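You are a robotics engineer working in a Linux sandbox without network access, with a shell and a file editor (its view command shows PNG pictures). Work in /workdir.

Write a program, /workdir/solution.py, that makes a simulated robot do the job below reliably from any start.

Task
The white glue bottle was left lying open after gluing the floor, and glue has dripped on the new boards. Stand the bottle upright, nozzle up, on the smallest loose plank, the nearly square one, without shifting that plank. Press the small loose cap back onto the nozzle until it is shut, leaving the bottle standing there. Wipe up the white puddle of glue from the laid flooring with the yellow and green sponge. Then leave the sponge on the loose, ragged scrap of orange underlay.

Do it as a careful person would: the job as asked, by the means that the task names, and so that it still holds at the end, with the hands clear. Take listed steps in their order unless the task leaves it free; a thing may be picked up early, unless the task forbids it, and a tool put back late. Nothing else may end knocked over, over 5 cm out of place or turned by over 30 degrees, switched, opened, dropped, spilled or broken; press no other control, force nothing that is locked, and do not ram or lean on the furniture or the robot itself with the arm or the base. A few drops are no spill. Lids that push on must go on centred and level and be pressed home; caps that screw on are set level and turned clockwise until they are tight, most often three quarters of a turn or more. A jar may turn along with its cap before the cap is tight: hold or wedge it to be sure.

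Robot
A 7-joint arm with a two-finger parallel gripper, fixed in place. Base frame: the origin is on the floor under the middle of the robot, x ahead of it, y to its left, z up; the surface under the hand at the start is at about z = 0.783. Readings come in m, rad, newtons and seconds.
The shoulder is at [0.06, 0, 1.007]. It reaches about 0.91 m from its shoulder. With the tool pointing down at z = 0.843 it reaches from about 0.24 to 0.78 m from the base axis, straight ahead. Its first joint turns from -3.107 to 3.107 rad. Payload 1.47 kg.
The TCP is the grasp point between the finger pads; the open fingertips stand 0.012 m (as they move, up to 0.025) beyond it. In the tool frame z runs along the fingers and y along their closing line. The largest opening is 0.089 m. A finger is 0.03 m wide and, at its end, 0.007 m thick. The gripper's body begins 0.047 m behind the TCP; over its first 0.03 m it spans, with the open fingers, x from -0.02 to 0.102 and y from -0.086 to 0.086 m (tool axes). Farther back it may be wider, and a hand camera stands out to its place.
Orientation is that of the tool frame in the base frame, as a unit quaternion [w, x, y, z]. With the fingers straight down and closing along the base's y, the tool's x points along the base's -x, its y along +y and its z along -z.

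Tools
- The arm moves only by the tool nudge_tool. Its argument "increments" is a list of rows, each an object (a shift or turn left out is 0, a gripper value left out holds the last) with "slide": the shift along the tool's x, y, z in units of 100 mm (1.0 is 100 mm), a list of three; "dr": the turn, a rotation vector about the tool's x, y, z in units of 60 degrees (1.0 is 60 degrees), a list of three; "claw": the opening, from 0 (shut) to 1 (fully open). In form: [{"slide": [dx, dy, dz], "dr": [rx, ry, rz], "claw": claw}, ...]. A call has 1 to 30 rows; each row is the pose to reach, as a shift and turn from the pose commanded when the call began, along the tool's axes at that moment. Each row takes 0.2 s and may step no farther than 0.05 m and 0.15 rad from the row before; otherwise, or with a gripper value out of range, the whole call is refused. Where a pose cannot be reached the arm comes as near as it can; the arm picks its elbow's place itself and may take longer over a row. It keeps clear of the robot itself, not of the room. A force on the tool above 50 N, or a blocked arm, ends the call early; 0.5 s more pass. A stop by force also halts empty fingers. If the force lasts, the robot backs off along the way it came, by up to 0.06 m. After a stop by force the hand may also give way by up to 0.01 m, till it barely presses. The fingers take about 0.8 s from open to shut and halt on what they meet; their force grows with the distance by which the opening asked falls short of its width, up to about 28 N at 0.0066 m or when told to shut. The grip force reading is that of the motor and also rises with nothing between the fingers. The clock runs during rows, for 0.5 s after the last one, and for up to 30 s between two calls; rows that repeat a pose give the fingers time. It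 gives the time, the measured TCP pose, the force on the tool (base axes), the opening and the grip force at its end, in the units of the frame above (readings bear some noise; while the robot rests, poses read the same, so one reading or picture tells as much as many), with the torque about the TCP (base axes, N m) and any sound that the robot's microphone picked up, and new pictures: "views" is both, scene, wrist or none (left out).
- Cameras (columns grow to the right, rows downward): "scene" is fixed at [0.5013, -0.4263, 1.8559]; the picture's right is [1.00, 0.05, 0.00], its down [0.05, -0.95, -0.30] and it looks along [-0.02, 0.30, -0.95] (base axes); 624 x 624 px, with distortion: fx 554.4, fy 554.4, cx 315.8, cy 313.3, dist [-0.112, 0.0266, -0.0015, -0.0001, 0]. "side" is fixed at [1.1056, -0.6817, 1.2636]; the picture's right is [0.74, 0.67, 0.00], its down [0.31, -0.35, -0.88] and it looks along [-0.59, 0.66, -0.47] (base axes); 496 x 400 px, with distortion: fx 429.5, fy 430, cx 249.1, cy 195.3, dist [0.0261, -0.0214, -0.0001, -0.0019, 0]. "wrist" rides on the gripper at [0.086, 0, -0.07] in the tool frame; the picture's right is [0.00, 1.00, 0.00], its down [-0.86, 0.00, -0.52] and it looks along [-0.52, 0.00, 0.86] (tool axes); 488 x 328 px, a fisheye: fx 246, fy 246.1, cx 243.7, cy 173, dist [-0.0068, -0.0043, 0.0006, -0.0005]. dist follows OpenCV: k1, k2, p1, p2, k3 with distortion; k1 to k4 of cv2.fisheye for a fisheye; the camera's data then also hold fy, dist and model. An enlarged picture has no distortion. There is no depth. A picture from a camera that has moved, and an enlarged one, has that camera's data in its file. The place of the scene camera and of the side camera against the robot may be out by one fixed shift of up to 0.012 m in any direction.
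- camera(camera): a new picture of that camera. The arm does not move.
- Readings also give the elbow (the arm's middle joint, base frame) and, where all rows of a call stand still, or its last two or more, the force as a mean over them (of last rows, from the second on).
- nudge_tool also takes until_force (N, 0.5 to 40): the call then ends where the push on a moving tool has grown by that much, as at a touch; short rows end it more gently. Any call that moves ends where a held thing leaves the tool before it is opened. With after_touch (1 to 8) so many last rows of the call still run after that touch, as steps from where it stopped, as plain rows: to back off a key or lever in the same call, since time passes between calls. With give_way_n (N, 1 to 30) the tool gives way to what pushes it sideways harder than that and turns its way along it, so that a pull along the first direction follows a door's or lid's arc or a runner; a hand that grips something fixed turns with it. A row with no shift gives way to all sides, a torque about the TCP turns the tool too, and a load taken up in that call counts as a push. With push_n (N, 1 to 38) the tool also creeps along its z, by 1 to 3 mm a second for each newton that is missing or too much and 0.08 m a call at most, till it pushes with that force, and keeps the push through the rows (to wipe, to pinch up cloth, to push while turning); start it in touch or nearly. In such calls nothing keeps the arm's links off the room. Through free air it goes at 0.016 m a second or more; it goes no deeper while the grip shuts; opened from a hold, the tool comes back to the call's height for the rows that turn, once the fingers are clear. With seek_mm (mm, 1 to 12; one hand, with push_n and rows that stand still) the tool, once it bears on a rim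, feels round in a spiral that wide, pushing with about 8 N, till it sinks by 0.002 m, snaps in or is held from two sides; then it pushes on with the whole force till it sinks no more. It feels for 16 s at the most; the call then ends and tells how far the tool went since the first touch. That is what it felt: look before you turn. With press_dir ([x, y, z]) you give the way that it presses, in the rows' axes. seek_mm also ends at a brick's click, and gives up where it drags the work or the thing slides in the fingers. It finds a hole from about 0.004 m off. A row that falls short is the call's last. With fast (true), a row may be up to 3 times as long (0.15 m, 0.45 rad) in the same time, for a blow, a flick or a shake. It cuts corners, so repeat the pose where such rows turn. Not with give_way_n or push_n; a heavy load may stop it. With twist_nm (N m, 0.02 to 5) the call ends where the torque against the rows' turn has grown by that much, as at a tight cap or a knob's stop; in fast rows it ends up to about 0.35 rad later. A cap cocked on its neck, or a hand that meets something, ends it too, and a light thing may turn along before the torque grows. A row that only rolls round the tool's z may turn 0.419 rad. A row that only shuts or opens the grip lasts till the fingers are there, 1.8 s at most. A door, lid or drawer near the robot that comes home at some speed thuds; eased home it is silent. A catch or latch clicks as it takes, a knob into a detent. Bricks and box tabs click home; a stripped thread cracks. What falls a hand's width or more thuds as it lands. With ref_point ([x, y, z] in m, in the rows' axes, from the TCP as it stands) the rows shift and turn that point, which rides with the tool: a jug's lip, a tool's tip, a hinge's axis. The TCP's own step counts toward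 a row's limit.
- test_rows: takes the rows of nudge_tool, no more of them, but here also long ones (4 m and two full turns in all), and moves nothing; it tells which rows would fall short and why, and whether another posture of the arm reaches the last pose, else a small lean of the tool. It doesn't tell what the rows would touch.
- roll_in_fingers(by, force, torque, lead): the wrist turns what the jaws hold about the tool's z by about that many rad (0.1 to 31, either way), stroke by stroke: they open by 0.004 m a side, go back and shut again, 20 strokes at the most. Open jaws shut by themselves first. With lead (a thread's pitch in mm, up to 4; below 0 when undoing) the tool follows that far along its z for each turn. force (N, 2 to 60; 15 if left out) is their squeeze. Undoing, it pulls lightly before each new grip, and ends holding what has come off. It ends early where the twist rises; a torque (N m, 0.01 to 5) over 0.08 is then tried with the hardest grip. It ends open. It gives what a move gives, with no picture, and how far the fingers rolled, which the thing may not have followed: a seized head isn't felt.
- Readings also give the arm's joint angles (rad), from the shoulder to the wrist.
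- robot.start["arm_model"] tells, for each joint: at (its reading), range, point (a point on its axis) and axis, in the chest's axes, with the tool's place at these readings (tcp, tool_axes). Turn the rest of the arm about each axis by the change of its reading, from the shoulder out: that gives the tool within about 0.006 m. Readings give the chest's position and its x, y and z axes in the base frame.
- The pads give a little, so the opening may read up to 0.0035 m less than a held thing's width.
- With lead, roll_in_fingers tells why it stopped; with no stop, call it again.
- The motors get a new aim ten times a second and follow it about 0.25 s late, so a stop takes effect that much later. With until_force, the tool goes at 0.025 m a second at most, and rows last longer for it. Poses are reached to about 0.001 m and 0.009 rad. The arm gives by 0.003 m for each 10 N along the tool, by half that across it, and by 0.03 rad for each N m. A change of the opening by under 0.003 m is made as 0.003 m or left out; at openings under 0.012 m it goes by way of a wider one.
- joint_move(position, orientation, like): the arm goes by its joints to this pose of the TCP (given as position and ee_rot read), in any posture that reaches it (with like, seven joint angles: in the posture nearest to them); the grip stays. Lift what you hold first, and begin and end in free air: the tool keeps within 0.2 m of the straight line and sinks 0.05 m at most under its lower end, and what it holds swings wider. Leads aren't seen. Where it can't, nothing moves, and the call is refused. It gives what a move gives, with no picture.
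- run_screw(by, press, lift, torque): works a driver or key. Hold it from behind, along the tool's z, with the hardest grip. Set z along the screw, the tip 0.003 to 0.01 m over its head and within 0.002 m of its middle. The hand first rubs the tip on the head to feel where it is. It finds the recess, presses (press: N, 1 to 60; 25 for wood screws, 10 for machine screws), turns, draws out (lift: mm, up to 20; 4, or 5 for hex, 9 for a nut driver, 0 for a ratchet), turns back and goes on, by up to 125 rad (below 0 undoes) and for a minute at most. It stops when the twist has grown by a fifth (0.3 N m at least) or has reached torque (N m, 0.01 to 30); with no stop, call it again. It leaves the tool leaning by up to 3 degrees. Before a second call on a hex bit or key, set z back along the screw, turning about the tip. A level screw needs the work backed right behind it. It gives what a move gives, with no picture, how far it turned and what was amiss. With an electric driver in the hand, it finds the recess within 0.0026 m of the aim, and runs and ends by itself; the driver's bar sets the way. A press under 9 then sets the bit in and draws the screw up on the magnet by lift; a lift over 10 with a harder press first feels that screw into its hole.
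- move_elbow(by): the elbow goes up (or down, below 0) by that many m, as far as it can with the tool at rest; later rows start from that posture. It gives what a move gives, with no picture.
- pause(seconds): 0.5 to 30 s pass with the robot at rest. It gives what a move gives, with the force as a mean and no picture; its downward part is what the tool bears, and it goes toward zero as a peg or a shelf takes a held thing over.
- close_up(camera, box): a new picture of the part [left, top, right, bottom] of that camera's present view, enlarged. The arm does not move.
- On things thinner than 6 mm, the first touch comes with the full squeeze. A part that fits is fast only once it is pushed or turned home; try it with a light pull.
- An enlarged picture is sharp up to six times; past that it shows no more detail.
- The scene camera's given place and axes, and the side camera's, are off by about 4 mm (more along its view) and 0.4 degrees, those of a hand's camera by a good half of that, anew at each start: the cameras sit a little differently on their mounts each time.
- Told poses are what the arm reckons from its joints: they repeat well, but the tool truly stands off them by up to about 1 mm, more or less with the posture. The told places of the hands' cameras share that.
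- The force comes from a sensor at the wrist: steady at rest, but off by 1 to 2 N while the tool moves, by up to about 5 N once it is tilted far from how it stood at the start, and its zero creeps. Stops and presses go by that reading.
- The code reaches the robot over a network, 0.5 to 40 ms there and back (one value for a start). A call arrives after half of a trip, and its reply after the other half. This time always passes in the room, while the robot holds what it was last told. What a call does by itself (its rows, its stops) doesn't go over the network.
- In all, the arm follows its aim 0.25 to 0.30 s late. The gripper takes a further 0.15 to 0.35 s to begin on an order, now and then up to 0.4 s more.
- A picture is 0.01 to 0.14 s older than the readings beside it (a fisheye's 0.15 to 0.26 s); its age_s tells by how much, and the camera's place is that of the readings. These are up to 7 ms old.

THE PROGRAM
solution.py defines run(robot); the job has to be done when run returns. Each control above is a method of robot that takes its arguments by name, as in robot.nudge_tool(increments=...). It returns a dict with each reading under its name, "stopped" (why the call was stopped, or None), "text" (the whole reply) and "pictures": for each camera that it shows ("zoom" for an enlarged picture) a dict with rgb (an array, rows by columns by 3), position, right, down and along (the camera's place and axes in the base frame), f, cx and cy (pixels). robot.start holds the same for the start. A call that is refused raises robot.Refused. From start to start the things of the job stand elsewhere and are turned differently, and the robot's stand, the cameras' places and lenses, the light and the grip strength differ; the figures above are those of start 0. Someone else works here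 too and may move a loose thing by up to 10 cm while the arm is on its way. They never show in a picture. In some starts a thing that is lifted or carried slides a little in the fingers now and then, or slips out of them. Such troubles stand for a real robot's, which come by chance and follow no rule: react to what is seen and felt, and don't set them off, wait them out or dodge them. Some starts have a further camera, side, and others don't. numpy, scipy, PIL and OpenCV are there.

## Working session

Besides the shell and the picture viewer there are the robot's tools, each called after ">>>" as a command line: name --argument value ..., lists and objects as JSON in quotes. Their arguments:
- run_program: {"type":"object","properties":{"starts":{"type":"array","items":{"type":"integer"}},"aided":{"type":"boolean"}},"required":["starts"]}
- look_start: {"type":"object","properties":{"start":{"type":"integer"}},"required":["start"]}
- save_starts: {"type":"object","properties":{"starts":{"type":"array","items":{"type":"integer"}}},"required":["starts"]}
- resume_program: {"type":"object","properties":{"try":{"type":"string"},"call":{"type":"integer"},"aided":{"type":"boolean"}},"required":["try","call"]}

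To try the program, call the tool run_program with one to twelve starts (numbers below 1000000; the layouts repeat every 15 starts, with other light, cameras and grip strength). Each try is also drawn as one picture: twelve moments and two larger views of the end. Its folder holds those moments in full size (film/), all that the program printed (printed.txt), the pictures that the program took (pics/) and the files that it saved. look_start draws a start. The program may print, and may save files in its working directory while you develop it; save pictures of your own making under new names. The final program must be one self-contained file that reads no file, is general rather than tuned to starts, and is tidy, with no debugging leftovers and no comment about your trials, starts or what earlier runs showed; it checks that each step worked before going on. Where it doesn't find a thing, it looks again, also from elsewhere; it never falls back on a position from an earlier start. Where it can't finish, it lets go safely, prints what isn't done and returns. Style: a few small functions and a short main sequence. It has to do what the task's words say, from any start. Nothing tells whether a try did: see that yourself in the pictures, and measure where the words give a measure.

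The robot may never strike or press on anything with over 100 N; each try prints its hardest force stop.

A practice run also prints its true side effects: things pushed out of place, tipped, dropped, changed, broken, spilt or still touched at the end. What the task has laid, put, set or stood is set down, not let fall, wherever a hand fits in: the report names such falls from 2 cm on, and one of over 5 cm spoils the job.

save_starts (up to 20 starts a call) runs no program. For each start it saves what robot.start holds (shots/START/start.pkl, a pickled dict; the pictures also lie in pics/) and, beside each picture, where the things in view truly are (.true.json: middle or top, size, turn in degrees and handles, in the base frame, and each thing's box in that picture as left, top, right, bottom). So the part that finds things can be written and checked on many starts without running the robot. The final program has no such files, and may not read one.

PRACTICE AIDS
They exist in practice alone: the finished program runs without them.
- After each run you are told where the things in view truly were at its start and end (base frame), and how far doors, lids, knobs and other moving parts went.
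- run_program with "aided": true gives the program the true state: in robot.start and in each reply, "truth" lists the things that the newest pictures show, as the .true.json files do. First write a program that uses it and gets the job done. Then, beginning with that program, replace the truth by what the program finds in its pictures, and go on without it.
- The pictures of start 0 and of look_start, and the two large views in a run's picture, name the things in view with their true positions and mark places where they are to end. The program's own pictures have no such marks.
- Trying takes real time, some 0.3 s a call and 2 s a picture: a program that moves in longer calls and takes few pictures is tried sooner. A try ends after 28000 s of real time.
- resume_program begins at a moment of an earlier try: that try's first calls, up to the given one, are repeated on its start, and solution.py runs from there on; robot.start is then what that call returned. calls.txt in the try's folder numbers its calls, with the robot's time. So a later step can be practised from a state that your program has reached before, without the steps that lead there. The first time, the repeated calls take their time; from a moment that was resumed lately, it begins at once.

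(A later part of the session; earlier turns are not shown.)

```bash
cd /workdir; ls; wc -l dev/*.py; cat dev/p1_geometry.py dev/p2_vision.py
```

```text
dev
pics
runs
shots
solution.py
start0
    96 dev/arm.py
    38 dev/base.py
    19 dev/cls.py
    19 dev/col.py
   142 dev/exp1.py
   162 dev/exp2.py
   187 dev/exp3.py
    31 dev/exp4.py
    50 dev/h_log.py
    25 dev/kin.py
   837 dev/main.py
    10 dev/maps.py
    14 dev/mont.py
   137 dev/p1_geometry.py
   186 dev/p2_vision.py
   148 dev/p3_arm.py
    82 dev/p4_find.py
   284 dev/p5_task.py
    19 dev/t_bot.py
    20 dev/t_cap.py
    18 dev/t_find.py
    22 dev/t_mount.py
    37 dev/t_noz.py
    25 dev/util.py
   113 dev/vis.py
  2721 total
"""Stand the glue bottle on the short plank, cap it, wipe up the glue and put the sponge away."""
from collections import namedtuple
from contextlib import suppress
from itertools import product

import cv2
import numpy as np
from scipy import ndimage
from scipy.spatial.transform import Rotation

EAST, NORTH, UP = np.eye(3)
SHOULDER = np.array([0.06, 0.0, 1.007])
UNDERLAY, BOARDS = 0.783, 0.798  # heights of the two working levels
HIGH = 1.13  # a hand at this height clears the standing bottle
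OPEN = 0.089  # the widest opening
CLEAR = 0.5  # the score from which a thing counts as seen
TIP = 0.025  # how far nearly shut fingers reach beyond the TCP
WAIST, SEAT, NOZZLE = 0.125, 0.217, 0.238  # from the bottle's foot: grip, shut cap's mouth, tip

# Outlines of the round things: (distance along the axis from the foot, radius).
BOTTLE = np.array([(0, 0), (0, .028), (.003, .0305), (.1685, .0305), (.1755, .0285), (.186, .018),
                   (.1867, .0195), (.2057, .0195), (.2057, .0113), (.2065, .0113), (.2095, .0083),
                   (.2143, .007), (.238, .0028), (.238, 0)])
NECK = np.vstack([(.15, .0305), BOTTLE[3:]])
CAP = np.array([(0, 0), (0, .007), (0, .0085), (.003, .0085), (.0036, .0074), (.025, .0062),
                (.027, .004), (.027, 0)])
# Edges of one fully open finger in the tool frame.
FINGER = np.array([[(.014, .0465, .011), (.014, .0505, .011)], [(.011, .0444, .0098), (-.011, .0444, .0098)],
                   [(-.0141, .0444, .007), (-.0141, .0444, -.015)], [(.015, .0522, .008), (.015, .0522, -.002)]])
# Balls (x, y, z, radius) that enclose the hand in the tool frame.
HAND = np.array([(0, .04, -.01, .02), (0, -.04, -.01, .02), (0, .062, -.06, .026), (0, -.062, -.06, .026),
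                 (.073, .015, -.07, .03), (.073, -.015, -.07, .03), (0, 0, -.11, .05), (0, 0, -.17, .05),
                 (0, 0, -.24, .06)])

Patch = namedtuple("Patch", "score middle yaw")
Solid = namedtuple("Solid", "score foot axis")


class Trouble(Exception):
    """A step went wrong; another try may mend it."""


# ---------------------------------------------------------------- geometry

def norm(v):
    return np.linalg.norm(v, axis=-1)


def unit(v):
    return v / norm(v)[..., None]


def at(point, z):
    return np.array([point[0], point[1], z])


def apart(a, b):
    return norm((a - b)[..., :2])


def heading(angle):
    return np.stack([np.cos(angle), np.sin(angle), np.zeros_like(angle)], -1)


def bearing(v):
    return np.arctan2(v[1], v[0])


def wrap(angle):
    return (angle + np.pi) % (2 * np.pi) - np.pi


def azimuth(point):
    return bearing(point - SHOULDER)


def best(found):
    return max(found, key=lambda thing: thing.score, default=Solid(0, None, None))


class Pose(namedtuple("Pose", "place yaw lean")):
    """A pose of the hand: its camera faces `yaw`, and the fingers lean that way from straight down."""

    @property
    def axes(self):
        out, cos, sin = heading(self.yaw), np.cos(self.lean), np.sin(self.lean)
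        return np.column_stack([cos * out + sin * UP, (out[1], -out[0], 0), sin * out - cos * UP])

    @property
    def roll(self):
        """About the angle of the arm's last joint."""
        return wrap(azimuth(self.place) - self.yaw)

    @property
    def spare(self):
        """How much farther the arm could stretch."""
        fingers = self.axes[:, 2]
        span = self.place - 0.247 * fingers - SHOULDER
        return 0.649 - np.hypot(span @ fingers, norm(span - span @ fingers * fingers) - 0.076)

    def moved(self, shift):
        return self._replace(place=self.place + shift)

    def back(self, distance):
        return self.moved(-distance * self.axes[:, 2])

    def aloft(self):
        """The nearest pose at travelling height that the arm can reach."""
        pose = self._replace(place=at(self.place, HIGH))
        while pose.spare < 0.03:
            pose = pose.moved(-0.01 * heading(azimuth(pose.place)))
        return pose

    def reachable(self):
        wrist = self.back(0.247).place
        return (abs(self.roll) < 2.8 and apart(wrist, SHOULDER) > 0.17
                and min(self.spare, self.back(0.07).spare) > 0.02)

    def room(self, bottle):
        """The gap between the hand and the standing bottle."""
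        return np.min(apart(self.place + HAND[:, :3] @ self.axes.T, bottle.foot) - HAND[:, 3]) - 0.0305

    def holding(self, solid):
        """A thing's pose in the tool frame."""
        return solid._replace(foot=(solid.foot - self.place) @ self.axes, axis=solid.axis @ self.axes)

    def carrying(self, held):
        """The base-frame pose of a thing given in the tool frame."""
        return held._replace(foot=self.place + self.axes @ held.foot, axis=self.axes @ held.axis)


def upright(held, foot, roll):
    """The pose of the hand that brings a held thing upright with its foot at a point."""
    pose = Pose(foot, azimuth(foot) - roll, np.arctan2(held.axis[0], -held.axis[2]))
    return pose.moved(-pose.axes @ held.foot)


# ---------------------------------------------------------------- pictures

def project(pic, points):
    """Pixels (column, row) of base-frame points; far outside for those out of the lens's field."""
    d = points - pic["position"]
    x, y, z = d @ pic["right"], d @ pic["down"], d @ pic["along"]
    k = pic.get("dist")
    if pic.get("model") == "fisheye":
        r = np.hypot(x, y) + 1e-12
        t = np.arctan2(r, z)
        scale = t * np.polyval([*k[::-1], 1], t * t) / r
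        a, b, seen = x * scale, y * scale, t < 1.0
    else:
        a, b = x / np.maximum(z, 1e-6), y / np.maximum(z, 1e-6)
        r2 = a * a + b * b
        seen = r2 < 1.5
        if k is not None:
            g = np.polyval([k[4], k[1], k[0], 1], r2)
            a, b = (a * g + 2 * k[2] * a * b + k[3] * (r2 + 2 * a * a),
                    b * g + 2 * k[3] * a * b + k[2] * (r2 + 2 * b * b))
    pixels = np.stack([pic["cx"] + pic["f"] * a, pic["cy"] + pic.get("fy", pic["f"]) * b], -1)
    return np.where(seen[..., None], pixels, -1e4).astype(np.float32)


def share(mask, window):
    """How much of a window, centred on each cell in turn, the mask fills."""
    return cv2.filter2D(mask.astype(np.float32), -1, window / window.sum(), borderType=cv2.BORDER_CONSTANT)


class Plan:
    """A picture redrawn to scale from above at height z, with its colours sorted."""

    def __init__(self, pic, z, middle=(0.55, 0.0), reach=(0.5, 0.8), cell=0.003):
        x, y = (np.arange(m - r, m + r, cell) for m, r in zip(middle, np.resize(reach, 2)))
        self.cell = cell
        self.points = np.stack([*np.meshgrid(x, y), np.full((len(y), len(x)), z)], -1)
        rgb = cv2.remap(pic["rgb"].astype(np.float32), project(pic, self.points), None, cv2.INTER_LINEAR)
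        r, g, b = np.moveaxis(cv2.GaussianBlur(rgb, (0, 0), 0.7) + 1, -1, 0)
        self.seen = r > 5
        light = np.median(r[self.seen]) if self.seen.any() else 255
        self.green = (g > 1.2 * r) & (g > 1.15 * b) & (g > 20)
        self.drab = (g > 0.82 * r) & (g > 0.4 * light) & (b > 0.6 * g) & ~self.green
        self.pale = self.drab & (g > 0.7 * light)
        self.orange = r - 2 * g + b > 0.09 * r + 16
        self.wood = (g < 0.82 * r) & (r > 50) & ~self.orange
        self.paleness = np.clip((g / r - 0.65) / 0.25, 0, 1) * self.seen

    def match(self, inside, around, length, width, gap):
        """The rectangle best filled by one mask and, past a gap, best ringed by another."""
        half = int((np.hypot(length, width) / 2 + gap + 0.025) / self.cell)
        x, y = np.meshgrid(*2 * [np.arange(-half, half + 1) * self.cell])
        yaws, scores = np.radians(np.arange(0, 180, 5)), []
        for yaw in yaws:
            beyond = np.maximum(abs(x * np.cos(yaw) + y * np.sin(yaw)) - length / 2,
                                abs(y * np.cos(yaw) - x * np.sin(yaw)) - width / 2)
            ring = (beyond > gap) & (beyond < gap + 0.015)
            scores.append(share(inside, beyond < 0) * share(around, ring))
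        scores = np.array(scores)
        peak = self.points.reshape(-1, 3)[scores.max(0).argmax()]
        turns, rows, columns = np.nonzero((scores > scores.max() - 0.01) & (apart(self.points, peak) < 0.03))
        return Patch(scores.max(), self.points[rows, columns].mean(0), np.angle(np.exp(2j * yaws[turns]).sum()) / 2)

    def blobs(self):
        """The larger colourless shapes that lie on the work, as (middle, direction of their length)."""
        labels, count = ndimage.label(ndimage.binary_opening(self.drab, iterations=int(0.014 / self.cell)))
        for part in (self.points[labels == n] for n in range(1, count + 1)):
            middle = part.mean(0)
            if (0.001 < len(part) * self.cell ** 2 < 0.03
                    and (self.wood | self.orange)[apart(self.points, middle) < 0.15].mean() > 0.45):
                yield middle, np.linalg.svd(part - middle, full_matrices=False)[2][0]

    def specks(self, count):
        """The most striking small pale spots; long pale streaks are left out."""
        half = int(0.022 / self.cell)
        streaks = 0
        for step in heading(np.radians(np.arange(0, 180, 10)))[:, :2] * half:
            line = cv2.line(np.zeros((2 * half + 1,) * 2, np.uint8),
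                            *(np.rint(half + side * step).astype(int) for side in (1, -1)), 1)
            streaks = np.maximum(streaks, cv2.morphologyEx(self.paleness, cv2.MORPH_OPEN, line))
        score = cv2.GaussianBlur(self.paleness - streaks, (0, 0), 0.004 / self.cell)
        score *= ndimage.uniform_filter((self.wood | self.orange) * 1.0, 4 * half) > 0.5
        peaks = (score == ndimage.maximum_filter(score, half)) & (score > 0.08)
        return self.points[peaks][np.argsort(-score[peaks])[:count]]


def balance(shape):
    """How far from its foot the middle of a round thing's outline lies."""
    along = np.linspace(shape[0, 0], shape[-1, 0])
    return np.average(along, weights=np.interp(along, *shape.T))


def outline(shape, eye, foot, axis):
    """Points, cross directions and visibility of the edges of a round thing, for many poses."""
    foot, axis = foot[:, None], axis[:, None]
    high = np.sum((eye - foot) * axis, -1)
    aside = eye - foot - high[..., None] * axis
    far, front = norm(aside), unit(aside)
    steps = np.diff(shape, axis=0)
    slopes, ends = np.arctan2(-steps[:, 1], steps[:, 0]), np.r_[0, np.cumsum(norm(steps))]
    pitch = ends[-1] / 40

    along = np.arange(pitch / 2, ends[-1], pitch).repeat(2)
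    sides = np.column_stack([np.interp(along, ends, column) for column in shape.T])
    slope = slopes[np.searchsorted(ends, along) - 1]
    grazing = (sides[:, 1] - np.tan(slope) * (high - sides[:, 0])) / far
    side_angles = np.arccos(grazing.clip(-1, 1)) * np.resize([1, -1], len(along))

    sharp = (np.diff(slopes) > 0.6) | (np.diff(slopes) == 0)
    counts = np.maximum(8, 2 * np.pi * shape[1:-1][sharp, 1] / pitch).astype(int)
    rings = shape[1:-1][sharp].repeat(counts, 0)
    ring_angles = np.concatenate([(np.arange(n) + 0.5) * 2 * np.pi / n for n in counts])

    s, r = np.vstack([sides, rings]).T
    angle = np.hstack([side_angles, np.tile(ring_angles, (len(foot), 1))])
    out = np.cos(angle)[..., None] * front + np.sin(angle)[..., None] * np.cross(axis, front)
    points = foot + s[:, None] * axis + r[:, None] * out
    across = np.concatenate([np.cos(slope)[:, None] * out[:, :len(along)] + np.sin(slope)[:, None] * axis,
                             unit(np.cross(np.cross(axis, out), eye - points))[:, len(along):]], 1)
    visible = np.hstack([abs(grazing) < 1, np.ones((len(foot), len(rings)), bool)])
    for t in pitch * np.array([0.5, 2, 5, 10]) / np.hypot(high, far).mean():
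        radius = np.hypot((1 - t) * r * np.cos(angle) + t * far, (1 - t) * r * np.sin(angle))
        visible &= radius > np.interp(s + t * (high - s), *shape.T) - 1e-5
    return points, across, visible


def align(pic, edges, count, gaps):
    """The score and the `count` parameters, each about -1 to 1, whose edges best match the picture."""
    rng = np.random.default_rng(0)
    top, cov = np.zeros(count), np.eye(count)
    pixel = norm(edges(top[None])[0].mean((0, 1)) - pic["position"]) / pic["f"]
    for gap in np.maximum(gaps, 1.2 * pixel):
        image = cv2.GaussianBlur(pic["rgb"], (0, 0), 0.6 * gap / pixel).astype(np.float32)
        for _ in range(5):
            trials = np.vstack([top, rng.multivariate_normal(top, cov, 30 * count).clip(-3, 3)])
            points, across, visible = edges(trials)
            one, other = (project(pic, points + side * gap * across) for side in (1, -1))
            change = norm(np.subtract(*(cv2.remap(image, p, None, cv2.INTER_LINEAR) for p in (one, other))))
            framed = np.all([(p > 0) & (p < np.array(image.shape[1::-1]) - 1) for p in (one, other)], (0, -1))
            scores = np.sum(np.where(framed, change / (change + 25), 0.3) * visible, 1) / visible.sum(1)
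            scores -= 0.003 * np.sum(trials ** 2, 1)
            elite = trials[np.argsort(-scores)[:3 * count]]
            top = elite[0]
            cov = 0.3 * cov + 0.7 * (elite - top).T @ (elite - top) / len(elite)
        cov = cov + np.eye(count) * (0.2 * gap / gaps[0]) ** 2
    return scores.max(), top


def fit(pic, shape, guess, shifts, tilts, gaps):
    """The pose of a round thing near a guess, free to move by `shifts` and to swing by `tilts`."""
    half = balance(shape)

    def poses(values):
        axis = unit(guess.axis + values[:, len(shifts):] @ np.reshape(tilts, (-1, 3)))
        return guess.foot + half * (guess.axis - axis) + values[:, :len(shifts)] @ np.array(shifts), axis

    score, values = align(pic, lambda trials: outline(shape, pic["position"], *poses(trials)),
                        len(shifts) + len(tilts), gaps)
    return Solid(score, *(part[0] for part in poses(values[None])))


def resting(pic, shape, point, postures, gaps):
    """The round thing at rest on the line of sight through a point, trying each posture of its axis."""
    half = balance(shape)

    def settle(point, axis, level, gaps):
        z = level + np.max((half - shape[:, 0]) * axis[2] + shape[:, 1] * norm(axis[:2]))
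        sight = point - pic["position"]
        guess = Solid(0, point + sight * (z - point[2]) / sight[2] - half * axis, axis)
        tilts = [0.25 * np.cross(UP, axis)] if abs(axis[2]) < 0.5 else []
        return fit(pic, shape, guess, 2.5 * gaps[0] * np.array([EAST, NORTH]), tilts, gaps)

    rough = best(settle(point, axis, (UNDERLAY + BOARDS) / 2, gaps[:-1]) for axis in postures)
    return best(settle(rough.foot + half * rough.axis, rough.axis, level, gaps[1:])
                for level in (UNDERLAY, BOARDS))


def mount_error(pic, place, axes):
    """A score, and how far the wrist camera is off its told place (tool axes), from the open fingers."""
    starts, ends = np.vstack([FINGER, FINGER * [1, -1, 1]]).swapaxes(0, 1) @ axes.T + place
    points = np.linspace(starts, ends, 8)
    across = unit(np.cross(ends - starts, points - pic["position"])).reshape(-1, 3)
    score, values = align(pic, lambda trials: (points.reshape(-1, 3) - 0.003 * trials[:, None], across,
                                             np.ones((1, len(across)))), 3, [0.002, 0.001, 0.0005])
    return score, 0.003 * values @ axes
```

```bash
cd /workdir; cat dev/p3_arm.py dev/p4_find.py
```

```text
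# ---------------------------------------------------------------- the arm

class Arm:
    """Moves that check themselves, and pictures with the wrist camera's place corrected."""

    def __init__(self, robot):
        self.robot, self.state = robot, robot.start
        self.picked = None  # where the thing in the hand was taken from
        self.mount = 0.5, np.zeros(3)

    @property
    def place(self):
        return np.array(self.state["position"])

    @property
    def axes(self):
        return Rotation.from_quat(np.roll(self.state["ee_rot"], -1)).as_matrix()

    @property
    def pose(self):
        yaw = bearing(self.axes[:, 1]) + np.pi / 2
        return Pose(self.place, yaw, np.arctan2(heading(yaw) @ self.axes[:, 2], -self.axes[2, 2]))

    def go(self, goal, step=0.03, pivot=np.zeros(3), **options):
        """Move so that the tool point `pivot` goes straight; tell whether a touch ended the move."""
        start = self.pose
        swing = wrap(goal.yaw - start.yaw)
        if abs(swing) > 0.3:
            swing = azimuth(goal.place) - goal.roll - azimuth(start.place) + start.roll
        first, last = start.place + start.axes @ pivot, goal.place + goal.axes @ pivot
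        count = int(max(norm(last - first) / step, np.hypot(swing, goal.lean - start.lean) / 0.09)) + 1
        path = [Pose(first + t * (last - first), start.yaw + t * swing, start.lean + t * (goal.lean - start.lean))
                for t in np.arange(1, count + 1) / count]
        for done in range(0, count, 30):
            rows = [{"slide": list((pose.place - pose.axes @ pivot - self.place) @ self.axes * 10),
                     "dr": list(Rotation.from_matrix(self.axes.T @ pose.axes).as_rotvec() / np.radians(60))}
                    for pose in path[done:done + 30]]
            self.state = self.robot.nudge_tool(increments=rows, **options)
            self.check_hold()
            if "as was asked" in (self.state["stopped"] or ""):
                return True
            if self.state["stopped"]:
                raise Trouble(self.state["stopped"])
        if norm(self.place - goal.place) > 0.015:
            raise Trouble("a pose was out of reach")
        return False

    def shift(self, shift, **options):
        return self.go(self.pose.moved(shift), **options)

    def grip(self, opening):
        self.state = self.robot.nudge_tool(increments=[{"claw": opening / OPEN}])

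    def check_hold(self):
        state = self.state
        if self.picked and ("left the tool" in (state["stopped"] or "")
                            or state["opening"] < 0.008 or state["grasp_force"] < 1.5):
            self.picked = None
            raise Trouble("the fingers lost their hold")

    def hover(self, pose):
        """Rise, and go over everything to travelling height above a pose."""
        goal = pose.aloft()
        if norm(goal.place - self.place) < 0.005 and np.allclose(goal.axes, self.axes, atol=0.03):
            return
        self.go(self.pose.aloft())
        self.go(self.pose._replace(lean=0).aloft())
        level = goal._replace(lean=0).aloft()
        try:
            self.state = self.robot.joint_move(
                position=list(level.place), like=[azimuth(level.place), 0, 0, 1.8, 0, 1.3, level.roll],
                orientation=list(np.roll(Rotation.from_matrix(level.axes).as_quat(), 1)))
        except self.robot.Refused:
            self.go(level)
        self.go(goal)

    def approach(self, pose, distance):
        self.hover(pose.back(distance))
        self.go(pose.back(distance))

    def take(self, pose, opening, narrowest, widest):
        """Reach in to a pose, close the fingers and check the width of what they hold."""
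        if self.go(pose, until_force=5):
            if norm(self.place - pose.place) > 0.008:
                raise Trouble("something is in the way of the fingers")
            self.go(self.pose.back(0.001))
        self.grip(opening)
        if not narrowest < self.state["opening"] < widest:
            raise Trouble("the fingers did not close on the thing")
        self.picked = self.pose
        self.check_hold()

    def release(self, opening=OPEN):
        self.picked = None
        self.grip(opening)
        if self.place[2] < HIGH - 0.02:
            self.go(self.pose.back(0.1 if self.pose.back(0.1).spare > 0.01 else 0.05))

    def set_down(self, pose, depth=0.008):
        """Lower the held thing from above until it touches, at most `depth` below a pose, and let go."""
        self.go(pose._replace(place=at(pose.place, self.place[2])), step=0.02)
        if not self.go(pose.moved(-depth * UP), step=0.004, until_force=4):
            raise Trouble("there was nothing to set the thing on")
        self.release()

    def let_go(self):
        """Put back whatever is held, and draw the hand clear."""
        if self.picked:
            with suppress(Trouble, self.robot.Refused):
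                self.shift(0.04 * UP)
                self.set_down(self.picked, 0.03)
        with suppress(Trouble, self.robot.Refused):
            self.release()
            self.go(self.pose.aloft())

    def picture(self, camera):
        pic = self.robot.camera(camera=camera)["pictures"][camera]
        if camera == "wrist" and self.state["opening"] > OPEN - 0.001:
            self.mount = max(self.mount, mount_error(pic, self.place, self.axes), key=lambda m: m[0])
        return self.corrected(pic, camera)

    def corrected(self, pic, camera):
        error = self.axes @ self.mount[1] if camera == "wrist" else 0
        return {**pic, "position": pic["position"] + error, "camera": camera}

    def zoom(self, pic, point, radius):
        """An enlargement round a point, from the camera that has just taken `pic`."""
        size = np.array(pic["rgb"].shape[1::-1])
        half = np.clip(pic["f"] * radius / norm(point - pic["position"]), 20, size.min() / 2 - 1)
        centre = np.clip(project(pic, point), half, size - half)
        reply = self.robot.close_up(camera=pic["camera"], box=[int(v) for v in (*centre - half, *centre + half)])
        return self.corrected(reply["pictures"]["zoom"], pic["camera"])

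    def look_at(self, point):
        """A wrist picture of a point from travelling height."""
        pose = Pose(point, azimuth(point), 0).aloft()
        self.hover(pose._replace(lean=np.arctan2(apart(point, pose.place), 0.4) + 0.15))
        return self.picture("wrist")

    def views(self):
        """Pictures of the whole work: from above with the arm out of the way, then from the hand."""
        for side in np.array([1.4, -1.4]) * (1 if self.place[1] > 0 else -1):
            self.hover(Pose(SHOULDER + 0.33 * heading(side), side, 0))
            yield self.picture("scene")
        for reach, angle in [(0.4, 0.6), (0.4, -0.4), (0.65, -0.6), (0.65, 0.0), (0.65, 0.6)]:
            yield self.look_at(SHOULDER + reach * heading(angle))


# ---------------------------------------------------------------- finding things

def find(arm, name, finder):
    """A thing from the first view that shows it clearly."""
    for pic in arm.views():
        found = finder(arm, pic)
        if found.score > CLEAR:
            return found
    raise Trouble(f"the {name} is nowhere to be seen")


def confirm(found, name):
    if found.score < CLEAR:
        raise Trouble(f"the {name} is not where it was seen")
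    return found


def plank_in(arm, pic):
    plan = Plan(pic, BOARDS)
    return plan.match(plan.wood | plan.drab, plan.orange, 0.15, 0.112, 0.004)


def puddle_in(arm, pic):
    plan = Plan(pic, BOARDS)
    return plan.match(plan.pale, plan.wood, 0.05, 0.035, 0.022)


def scrap_in(arm, pic):
    plan = Plan(pic, BOARDS)
    return plan.match(plan.orange | plan.green, plan.wood, 0.2, 0.07, 0.015)


def sponge_in(arm, pic):
    rough = Plan(pic, BOARDS + 0.03)
    middle = rough.match(rough.green, ~rough.green, 0.09, 0.062, 0).middle
    plan = Plan(pic, BOARDS + 0.03, middle[:2], 0.1, 0.001)
    return plan.match(plan.green, ~plan.green, 0.09, 0.062, 0)


def bottle_in(arm, pic):
    """The bottle, standing or lying."""
    return best(resting(arm.zoom(pic, point, 0.18), BOTTLE, point, [UP, way, -way], [0.006, 0.003, 0.0015])
                for point, way in Plan(pic, BOARDS + 0.03).blobs())


def cap_in(arm, pic, **area):
    """The loose cap, standing, upside down or lying."""
    postures = [UP, -UP, *unit(heading(np.arange(8) * np.pi / 4) - 0.08 * UP)]
    return best(resting(arm.zoom(pic, point, 0.04), CAP, point, postures, [0.002, 0.001, 0.0004])
                for point in Plan(pic, BOARDS, **area).specks(2 if area else 8))


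def bottle_near(pic, bottle):
    """The bottle's exact pose, from a near view and a rough one."""
    tilts = [] if bottle.axis[2] > 0.9 else [0.04 * np.cross(UP, bottle.axis), 0.02 * UP]
    shifts = [0.01 * EAST, 0.01 * NORTH] + [0.003 * UP] * bool(tilts)
    return confirm(fit(pic, BOTTLE, bottle, shifts, tilts, [0.005, 0.002, 0.001]), "bottle")


def neck_near(arm, bottle):
    """The standing bottle's exact place, from its collar and nozzle."""
    pic = arm.zoom(arm.picture("wrist"), bottle.foot + 0.2 * UP, 0.05)
    return confirm(fit(pic, NECK, bottle, [0.004 * EAST, 0.004 * NORTH], [], [0.003, 0.001, 0.0005]), "nozzle")


def cap_on(arm, bottle):
    """The best fit of the cap on the nozzle."""
    seat = Solid(0, bottle.foot + SEAT * UP, UP)
    pic = arm.zoom(arm.picture("wrist"), seat.foot + 0.01 * UP, 0.03)
    return fit(pic, CAP, seat, [0.0005 * EAST, 0.0005 * NORTH, 0.0015 * UP], [], [0.001, 0.0004])


def cap_in_hand(arm, held):
    """The held cap's pose in the tool frame, allowing for a slide downwards and a swing."""
    pose = arm.pose
    cap, across = pose.carrying(held), pose.axes[:, 1]
    pic = arm.zoom(arm.picture("wrist"), cap.foot + 0.0135 * cap.axis, 0.025)
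    cap = fit(pic, CAP, cap, [0.003 * UP, 0.0005 * across],
              [0.04 * np.cross(across, cap.axis), 0.01 * across], [0.001, 0.0005, 0.0003])
    return pose.holding(cap)
```

```bash
cd /workdir; cat dev/p5_task.py; cat dev/h_log.py dev/build.sh dev/show.sh dev/util.py dev/t_bot.py
```

```text
# ---------------------------------------------------------------- the bottle

def first_reachable(poses):
    return next((pose for pose in poses if pose.reachable()), None)


def raising_grip(bottle):
    """A grip from which the bottle can be set upright, if the arm reaches one."""
    waist = bottle.foot + WAIST * bottle.axis
    if bottle.axis[2] > 0.9:
        grips = (Pose(waist, azimuth(waist) - roll, -1.19) for roll in (1.48, -1.48, 1.1, -1.1))
    else:
        grips = (Pose(waist, bearing(-bottle.axis), lean) for lean in (0.38, 0.3, 0.21))
    return first_reachable(grip.back(-0.002) for grip in grips)


def fetching_grip(bottle):
    """A grip at the lying bottle's balance point, leaning outwards if the reach asks for it."""
    middle = bottle.foot + 0.09 * bottle.axis
    yaws = sorted([bearing(bottle.axis), bearing(-bottle.axis)], key=lambda yaw: abs(wrap(azimuth(middle) - yaw)))
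    return first_reachable(Pose(middle, yaw, lean).back(-0.002) for yaw in yaws for lean in np.arange(0, 0.7, 0.08))


def take_bottle(arm, bottle, gripper):
    """Approach, look again from near and grip; gives the bottle's pose in the tool frame."""
    for attempt in range(2):
        grip = gripper(bottle)
        if grip is None:
            raise Trouble("the bottle is out of reach")
        if attempt == 0:
            arm.approach(grip, 0.1 if bottle.axis[2] > 0.9 else 0.07)
            bottle = bottle_near(arm.picture("wrist"), bottle)
    arm.go(grip.back(0.06))
    arm.take(grip, 0, 0.054, 0.065)
    return arm.pose.holding(bottle)


def free_spot(plan, bottle, cap):
    """The roomiest pose on the bare underlay from which the lying bottle can be raised."""
    taken = ndimage.binary_opening(~plan.orange, iterations=3)
    for s in np.arange(0, NOZZLE, 0.01):
        taken &= apart(plan.points, bottle.foot + s * bottle.axis) > 0.055
    if cap.score > CLEAR:
        taken |= apart(plan.points, cap.foot) < 0.02
    room = ndimage.distance_transform_edt(~taken) * plan.cell
    feet = plan.points[room > 0.02][::3]
    spots = []
    for swing in np.radians(np.arange(-60, 61, 10)):
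        axis = heading(bearing(bottle.axis) + swing)
        margins = [ndimage.map_coordinates(room, (feet + s * axis - plan.points[0, 0]).T[1::-1] / plan.cell, order=0) - r
                   for s, r in [(0.01, 0.04), (0.06, 0.03), (WAIST, 0.055), (0.18, 0.025), (NOZZLE, 0.005)]]
        spots += [Solid(margin - 0.005 * abs(swing), at(foot, UNDERLAY + 0.0305), axis)
                  for margin, foot in zip(np.min(margins, 0), feet) if margin > 0]
    for spot in sorted(spots, key=lambda spot: -spot.score):
        grip = raising_grip(spot)
        if grip and grip.spare > 0.05 and abs(grip.roll) < 2.6:
            return spot
    raise Trouble("there is no room to raise the bottle")


def fetch_bottle(arm, bottle, plank):
    """Lay the bottle where the hand can get round it."""
    pic = arm.look_at((plank.middle + 2 * bottle.foot) / 3)
    spot = free_spot(Plan(pic, UNDERLAY), bottle, cap_in(arm, pic))
    held = take_bottle(arm, bottle, fetching_grip)
    arm.shift(0.035 * UP, step=0.01)
    pose = arm.pose
    pose = pose._replace(yaw=pose.yaw + bearing(spot.axis) - bearing(pose.carrying(held).axis))
    arm.set_down(pose._replace(place=spot.foot - pose.axes @ held.foot))


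def stand_bottle(arm, bottle, plank):
    """Raise the bottle about its foot, carry it low to the plank and set it down."""
    middle = confirm(plank_in(arm, arm.look_at(plank.middle)), "plank").middle
    held = take_bottle(arm, bottle, raising_grip)
    roll = np.copysign(1.48, arm.pose.roll)
    arm.shift(0.035 * UP, step=0.01)
    arm.go(upright(held, at(arm.pose.carrying(held).foot, BOARDS + 0.024), roll), pivot=held.foot)
    plan = Plan(arm.picture("scene"), BOARDS, plank.middle[:2], 0.04)
    if plan.orange.mean() > 0.1:
        raise Trouble("the plank is not where it was seen")
    arm.set_down(upright(held, at(middle, BOARDS), roll))


def stands_on(bottle, plank):
    offset = bottle.foot - plank.middle
    return (bottle.axis[2] > 0.9 and abs(offset @ heading(plank.yaw)) < 0.045
            and abs(offset @ heading(plank.yaw + np.pi / 2)) < 0.03)


# ---------------------------------------------------------------- the cap

def roomiest(poses, bottle):
    """The first reachable pose that leaves the standing bottle ample room, or else the most."""
    poses = [pose for pose in poses if pose.reachable() and pose.room(bottle) > 0.003]
    if not poses:
        raise Trouble("the hand cannot get there")
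    return max(poses, key=lambda pose: min(pose.room(bottle), 0.025))


def cap_grip(cap, bottle):
    if abs(cap.axis[2]) < 0.5:
        tips = at(cap.foot + 0.02 * cap.axis, cap.foot[2] - 0.007)
        grips = [Pose(tips, bearing(side * cap.axis), 0) for side in (1, -1)]
    else:
        tips = cap.foot + 0.0135 * cap.axis - 0.003 * UP
        grips = [Pose(tips, azimuth(tips) + side * roll, lean)
                 for lean, roll, side in product((0, 0.3, 0.6), np.arange(0, 2.8, 0.45), (1, -1))]
    return roomiest([grip.back(TIP) for grip in grips], bottle)


def take_cap(arm, cap, bottle):
    """Approach, look again from near and grip; gives the cap's pose in the tool frame."""
    arm.approach(cap_grip(cap, bottle), 0.07)
    cap = confirm(cap_in(arm, arm.picture("wrist"), middle=cap.foot[:2], reach=0.05, cell=0.001), "cap")
    grip = cap_grip(cap, bottle)
    if abs(grip.roll - arm.pose.roll) > 0.4:
        arm.approach(grip, 0.07)
    arm.go(grip.back(0.04))
    arm.grip(0.035)
    arm.take(grip, 0, 0.009, 0.019)
    held = arm.pose.holding(cap)
    return held._replace(foot=held.foot * [1, 0, 1], axis=unit(held.axis * [1, 0, 1]))


def press_cap(arm, held, bottle, roll):
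    """Feel the held cap over the nozzle and press it until it snaps shut."""
    for offset in (0, 0.0025, -0.0025, 0.005, -0.005):
        arm.go(upright(held, bottle.foot + (NOZZLE + 0.03) * UP, roll))
        bottle, held = neck_near(arm, bottle), cap_in_hand(arm, held)
        pose = upright(held, bottle.foot + (NOZZLE + 0.005) * UP, roll)
        arm.go(pose.moved(offset * heading(pose.yaw)), step=0.01)
        if not arm.shift(-0.014 * UP, step=0.002, until_force=3):
            for force in (18, 25):
                arm.shift(-0.022 * UP, step=0.003, until_force=force)
                if "snap" in str(arm.state.get("heard")):
                    return arm.release(0.04)
        arm.go(pose, step=0.01)
    raise Trouble("the cap did not snap shut")


def cap_bottle(arm, bottle, cap):
    """Bring the cap from wherever it is and shut it; one that is upside down is only laid on its side."""
    held = take_cap(arm, cap, bottle)
    arm.shift(0.03 * UP, step=0.01)
    if arm.pose.carrying(held).axis[2] < -0.5:
        arm.go(arm.pose._replace(lean=0.9))
        return arm.set_down(arm.picked._replace(lean=0.9), 0.02)
    arm.go(arm.pose.aloft())
    held = cap_in_hand(arm, held)
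    roll = 0 if held.axis[2] < -0.95 else np.copysign(1.48, arm.pose.roll)
    arm.go(upright(held, at(bottle.foot, HIGH + (0.03 if roll else -0.035)), roll))
    press_cap(arm, held, bottle, roll)


# ---------------------------------------------------------------- the sponge

def sponge_grip(sponge, bottle):
    tips = at(sponge.middle, BOARDS + 0.016)
    grips = [Pose(tips, sponge.yaw + half, lean).back(0.02) for lean in (0, 0.25, 0.5) for half in (0, np.pi)]
    return roomiest(sorted(grips, key=lambda grip: (grip.lean, abs(grip.roll))), bottle)


def take_sponge(arm, sponge, bottle):
    for _ in range(2):
        arm.approach(sponge_grip(sponge, bottle), 0.12)
        seen, sponge = sponge, confirm(sponge_in(arm, arm.picture("wrist")), "sponge")
        grip = sponge_grip(sponge, bottle)
        if apart(seen.middle, sponge.middle) < 0.03 and abs(grip.roll - arm.pose.roll) < 0.4:
            arm.go(grip.back(0.05))
            arm.take(grip, 0.046, 0.04, 0.06)
            return arm.shift(0.04 * UP, step=0.01)
    raise Trouble("the sponge does not lie still")


def glue_left(arm, over):
    """Points of glue on the boards, from three looks past the held sponge."""
    along, points = heading(over.yaw), []
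    for offset in (0.08, 0, -0.08):
        window = over.place + offset * along
        arm.go(over._replace(place=at(window - 0.06 * along, BOARDS + 0.19), lean=0))
        plan = Plan(arm.picture("wrist"), BOARDS, window[:2], 0.1, 0.001)
        points.append(plan.points[plan.pale & (abs((plan.points - window) @ along) < 0.04)
                                  & (abs((plan.points - window) @ over.axes[:, 1]) < 0.085)])
    return np.vstack(points)


def stroke(arm, over, start, end):
    """Set the sponge down at one point and draw it slowly, pressed on the boards, to another."""
    for height in (arm.place[2], over.place[2] + 0.015):
        arm.go(over._replace(place=at(start, height)))
    arm.shift(-0.03 * UP, step=0.004, until_force=3)
    for point in np.linspace(start, end, int(apart(start, end) / 0.06) + 2)[1:]:
        arm.go(over._replace(place=at(point, arm.place[2])), step=0.0022, push_n=7,
               press_dir=list(-UP @ over.axes))
    arm.shift(0.02 * UP, step=0.01)


def wipe(arm, puddle):
    """Wipe lane by lane, along the puddle's length, until no glue shows."""
    arm.go(arm.pose._replace(place=at(puddle.middle, arm.place[2])))
    over = min((arm.picked._replace(place=at(puddle.middle, arm.picked.place[2]), yaw=puddle.yaw + half)
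                for half in (0, np.pi)), key=lambda pose: abs(pose.roll))
    along, across, way = heading(over.yaw), over.axes[:, 1], 1
    for _ in range(6):
        glue = glue_left(arm, over)
        if len(glue) < 30:
            return
        ends = np.array([(glue @ along).min() - 0.05, (glue @ along).max() + 0.05])
        left, right = (glue @ across).min(), (glue @ across).max()
        middle, aside = (left + right) / 2, (right - left) / 2 - 0.01
        for lane in [middle, middle + aside, middle - aside, middle] if aside > 0.008 else [middle]:
            stroke(arm, over, *(end * along + lane * across for end in ends[::way]))
            way = -way
    if len(glue_left(arm, over)) > 150:
        raise Trouble("glue is left on the boards")


def stow_sponge(arm, scrap):
    """Set the held sponge on the scrap, lengthwise and flat as far as the reach allows."""
    for _ in range(3):
        tips = at(scrap.middle, BOARDS + 0.019)
        swings = sorted(np.arange(-1.5, 1.6, 0.15), key=abs)
        pose = first_reachable(Pose(tips, scrap.yaw + half + swing, arm.picked.lean + tilt).back(0.02)
                               for tilt, swing, half in product(np.arange(0, 0.7, 0.1), swings, (0, np.pi))
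                               if np.cos(scrap.yaw + half + swing - azimuth(tips)) > -0.1)
        if pose is None:
            raise Trouble("the scrap is out of reach")
        arm.go(pose.moved(0.05 * UP).back(0.08).moved(-0.04 * heading(pose.yaw)))
        if Plan(arm.picture("wrist"), BOARDS, tips[:2], 0.02, 0.001).orange.mean() > 0.8:
            arm.go(pose.moved(0.05 * UP))
            return arm.set_down(pose)
        arm.go(Pose(at(SHOULDER + 0.35 * heading(azimuth(tips) - 0.3), arm.place[2]), azimuth(tips), 0))
        scrap = confirm(scrap_in(arm, arm.picture("scene")), "scrap")
    raise Trouble("the scrap does not lie still")


# ---------------------------------------------------------------- the job

STEPS = ["standing the bottle on the plank", "shutting the cap", "wiping up the glue",
         "leaving the sponge on the scrap"]


def advance(arm, job):
    """Look at how things stand, and do the first step that is still open."""
    job["puddle"] = job["puddle"] or find(arm, "puddle", puddle_in)
    plank, bottle = find(arm, "plank", plank_in), find(arm, "bottle", bottle_in)
    job["done"] = 0
    if not stands_on(bottle, plank):
        bottle = bottle_near(arm.look_at(bottle.foot + 0.1 * bottle.axis), bottle)
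        return (stand_bottle if raising_grip(bottle) else fetch_bottle)(arm, bottle, plank)

    job["done"] = 1
    arm.hover(Pose(bottle.foot, azimuth(bottle.foot), 0))
    bottle = neck_near(arm, bottle._replace(foot=at(bottle.foot, BOARDS)))
    cap = cap_on(arm, bottle)
    if cap.score < CLEAR or cap.foot[2] > BOARDS + SEAT + 0.002:
        return cap_bottle(arm, bottle, cap if cap.score > CLEAR else find(arm, "cap", cap_in))

    job["done"] = 2 + job["wiped"]
    sponge, scrap = find(arm, "sponge", sponge_in), find(arm, "scrap", scrap_in)
    if job["wiped"] and apart(sponge.middle, scrap.middle) < 0.04:
        job["done"] = 4
        return
    scrap = confirm(scrap_in(arm, arm.look_at(scrap.middle)), "scrap")
    take_sponge(arm, sponge, bottle)
    if not job["wiped"]:
        wipe(arm, job["puddle"])
        job["wiped"] = True
    stow_sponge(arm, scrap)


def run(robot):
    arm, job = Arm(robot), {"done": 0, "puddle": None, "wiped": False}
    for _ in range(20):
        try:
            advance(arm, job)
        except (Trouble, robot.Refused) as trouble:
            print("Looking again:", trouble)
            arm.let_go()
        if job["done"] == len(STEPS):
            print("The job is done.")
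            return
    print("Not done:", "; ".join(STEPS[job["done"]:]))


# ---- dev hooks
import json as _json, time as _time, builtins as _b
np.set_printoptions(precision=4,suppress=True,linewidth=200)
_log=open('log.txt','w'); T={}; _t0=_time.time()
def log(*a): _b.print(*a,file=_log,flush=True)
def print(*a): log('PRINT',*a); _b.print(*[str(x)[:60] for x in a])
class Spy:
    def __init__(s,robot): s.r=robot; s.start=robot.start; s.Refused=robot.Refused; s.n=0; s.note(robot.start)
    def note(s,r):
        for t in r.get('truth',[]): T[t['name']]=t
    def __getattr__(s,n):
        def call(**kw):
            s.n+=1
            try: r=getattr(s.r,n)(**kw)
            except s.Refused as e: log('  REFUSED',n,str(e)[:200]); raise
            s.note(r)
            if 'position' in r and n not in ('camera','close_up'):
                ex={k:v for k,v in r.items() if k in('heard',) or 'reach' in k}
                log(f'  {s.n} {n[:5]}',r['clock'],r['position'],'q',np.round(r['joint angles'],1).tolist(),'F',r['wrist_force'],r['opening'],r['grasp_force'],{k:v for k,v in kw.items() if k in('until_force','push_n')} or '',(r['stopped'] or '')[:50],ex or '')
            return r
        return call
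def _wrap(name,true=None):
    f=globals()[name]
    def g(*a,**k):
        r=f(*a,**k); extra=''
        if true in T and hasattr(r,'score') and r[1] is not None:
            c=r.middle if isinstance(r,Patch) else None
            if c is None:
                s=a[0].pose.carrying(r) if name=='cap_in_hand' else r
                c=s.foot+s.axis*(0.0135 if 'cap' in true else 0.119)
            extra=f'err {np.round((c-T[true]["centre"])*1000,1)} tilt {T[true].get("tilt")}'
        log(f'{name} [{_time.time()-_t0:.0f}s]',(len(r) if name=='glue_left' else (round(float(r.score),2),*r[1:]) if hasattr(r,'score') else r),extra)
        return r
    globals()[name]=g
for _n,_t in [('plank_in','short plank'),('puddle_in',0),('scrap_in','underlay scrap'),('sponge_in','sponge'),('bottle_in','floor glue bottle'),('cap_in','nozzle cap'),('bottle_near','floor glue bottle'),('neck_near','floor glue bottle'),('cap_on','nozzle cap'),('cap_in_hand','nozzle cap'),('free_spot',0),('glue_left',0),('resting',0)]:
    if _n in globals(): _wrap(_n,_t)
_confirm=confirm
def confirm(found,name):
    if found.score<CLEAR: log('CONFIRM FAILS',name,found)
    return _confirm(found,name)
_run=run
def run(robot):
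    import traceback
    r=Spy(robot)
    try: prepare(r); _run(r)
    except Exception as e: log(traceback.format_exc()); _b.print('CRASH',repr(e)[:100])
    _b.print(f'real {_time.time()-_t0:.0f}s')
def prepare(robot): pass
#!/bin/bash
cd /workdir/dev; cat p1_geometry.py p2_vision.py p3_arm.py p4_find.py p5_task.py > main.py
f="main.py"; for h in "$@"; do f="$f h_$h.py"; done; cat $f > ../solution.py; python -m pyflakes main.py 2>/dev/null; python -c "import ast;ast.parse(open('/workdir/solution.py').read())"; wc -l main.py
#!/bin/bash
# show.sh run from to : perception lines
grep -v '^  [0-9]\|^resting' /workdir/runs/$1/log.txt | sed 's/array//g; s/np.float64//g; s/  */ /g' | sed -n "${2:-1},${3:-40}p" | cut -c1-170
import json,cv2,numpy as np,pickle,sys
sys.path.insert(0,'/workdir/dev')
from base import project
from mont import mont
def load(path):
    path=path.replace('.png','')
    c=json.load(open(path+'.json'))
    c={k:(np.array(v) if isinstance(v,list) else v) for k,v in c.items()}
    c['rgb']=cv2.imread(path+'.png')[:,:,::-1].copy()
    return c
def shot(s): return pickle.load(open(f'/workdir/shots/{s}/start.pkl','rb'))
def truth(s):
    T={}
    import os
    for c in ['scene','wrist','side']:
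        f=f'/workdir/shots/{s}/pics/000_{c}.true.json'
        if os.path.exists(f):
            for t in json.load(open(f))['things']: T.setdefault(t['name'],t)
    return T
def overlay(pic,pts,w,scale=1):
    import vis
    im=cv2.resize(pic['rgb'][:,:,::-1].copy(),None,fx=scale,fy=scale,interpolation=cv2.INTER_CUBIC)
    for (u,v),k in zip(vis.project(pic,pts),w):
        if k>0 and abs(u)<3000: cv2.circle(im,(int(((u+.5)*scale-.5)*16),int(((v+.5)*scale-.5)*16)),20,(255,0,0) if k==1 else (0,160,0),-1,cv2.LINE_AA,4)
    return im
import sys,time,glob; sys.path.insert(0,'/workdir/dev')
from util import load,shot,truth,overlay,mont
exec(open('/workdir/dev/main.py').read())
np.set_printoptions(precision=2,suppress=True,linewidth=200)
class Fake:
    def zoom(s,pic,p,r): return pic
def test(pic,c,tag):
    t=time.time(); out=[]
    for point,way in Plan(pic,BOARDS+.03).blobs():
        out.append([resting(pic,BOTTLE,point,[a],[0.006,0.003,0.0015]) for a in (UP,way,-way)])
    r=best(sum(out,[]))
    print(tag,[[int(x.score*100) for x in o] for o in out],r.axis,None if r.foot is None else ((r.foot+.119*r.axis-c)*1000).round(),f'{time.time()-t:.0f}s',flush=True)
for s in range(0,55,5): test(shot(s)['pictures']['scene'],np.array(truth(s)['floor glue bottle']['centre']),s)
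for d,c in [('013_start0',[.33,.139,.917]),('013_start9',[.379,.39,.917])]:
    f=sorted(glob.glob(f'/workdir/runs/{d}/pics/*_scene.png'))
    for x in [f[12],f[-1]]: test(load(x),np.array(c),d)
for d in sorted(glob.glob('/workdir/runs/008_*')):
    s=int(d.split('start')[1]); f=sorted(glob.glob(d+'/pics/*_scene.png'))
    if len(glob.glob(d+'/pics/*_zoom.png'))>=4: test(load(f[-1]),np.array(truth(s)['short plank']['centre'])+[0,0,.127],d[-11:])
```

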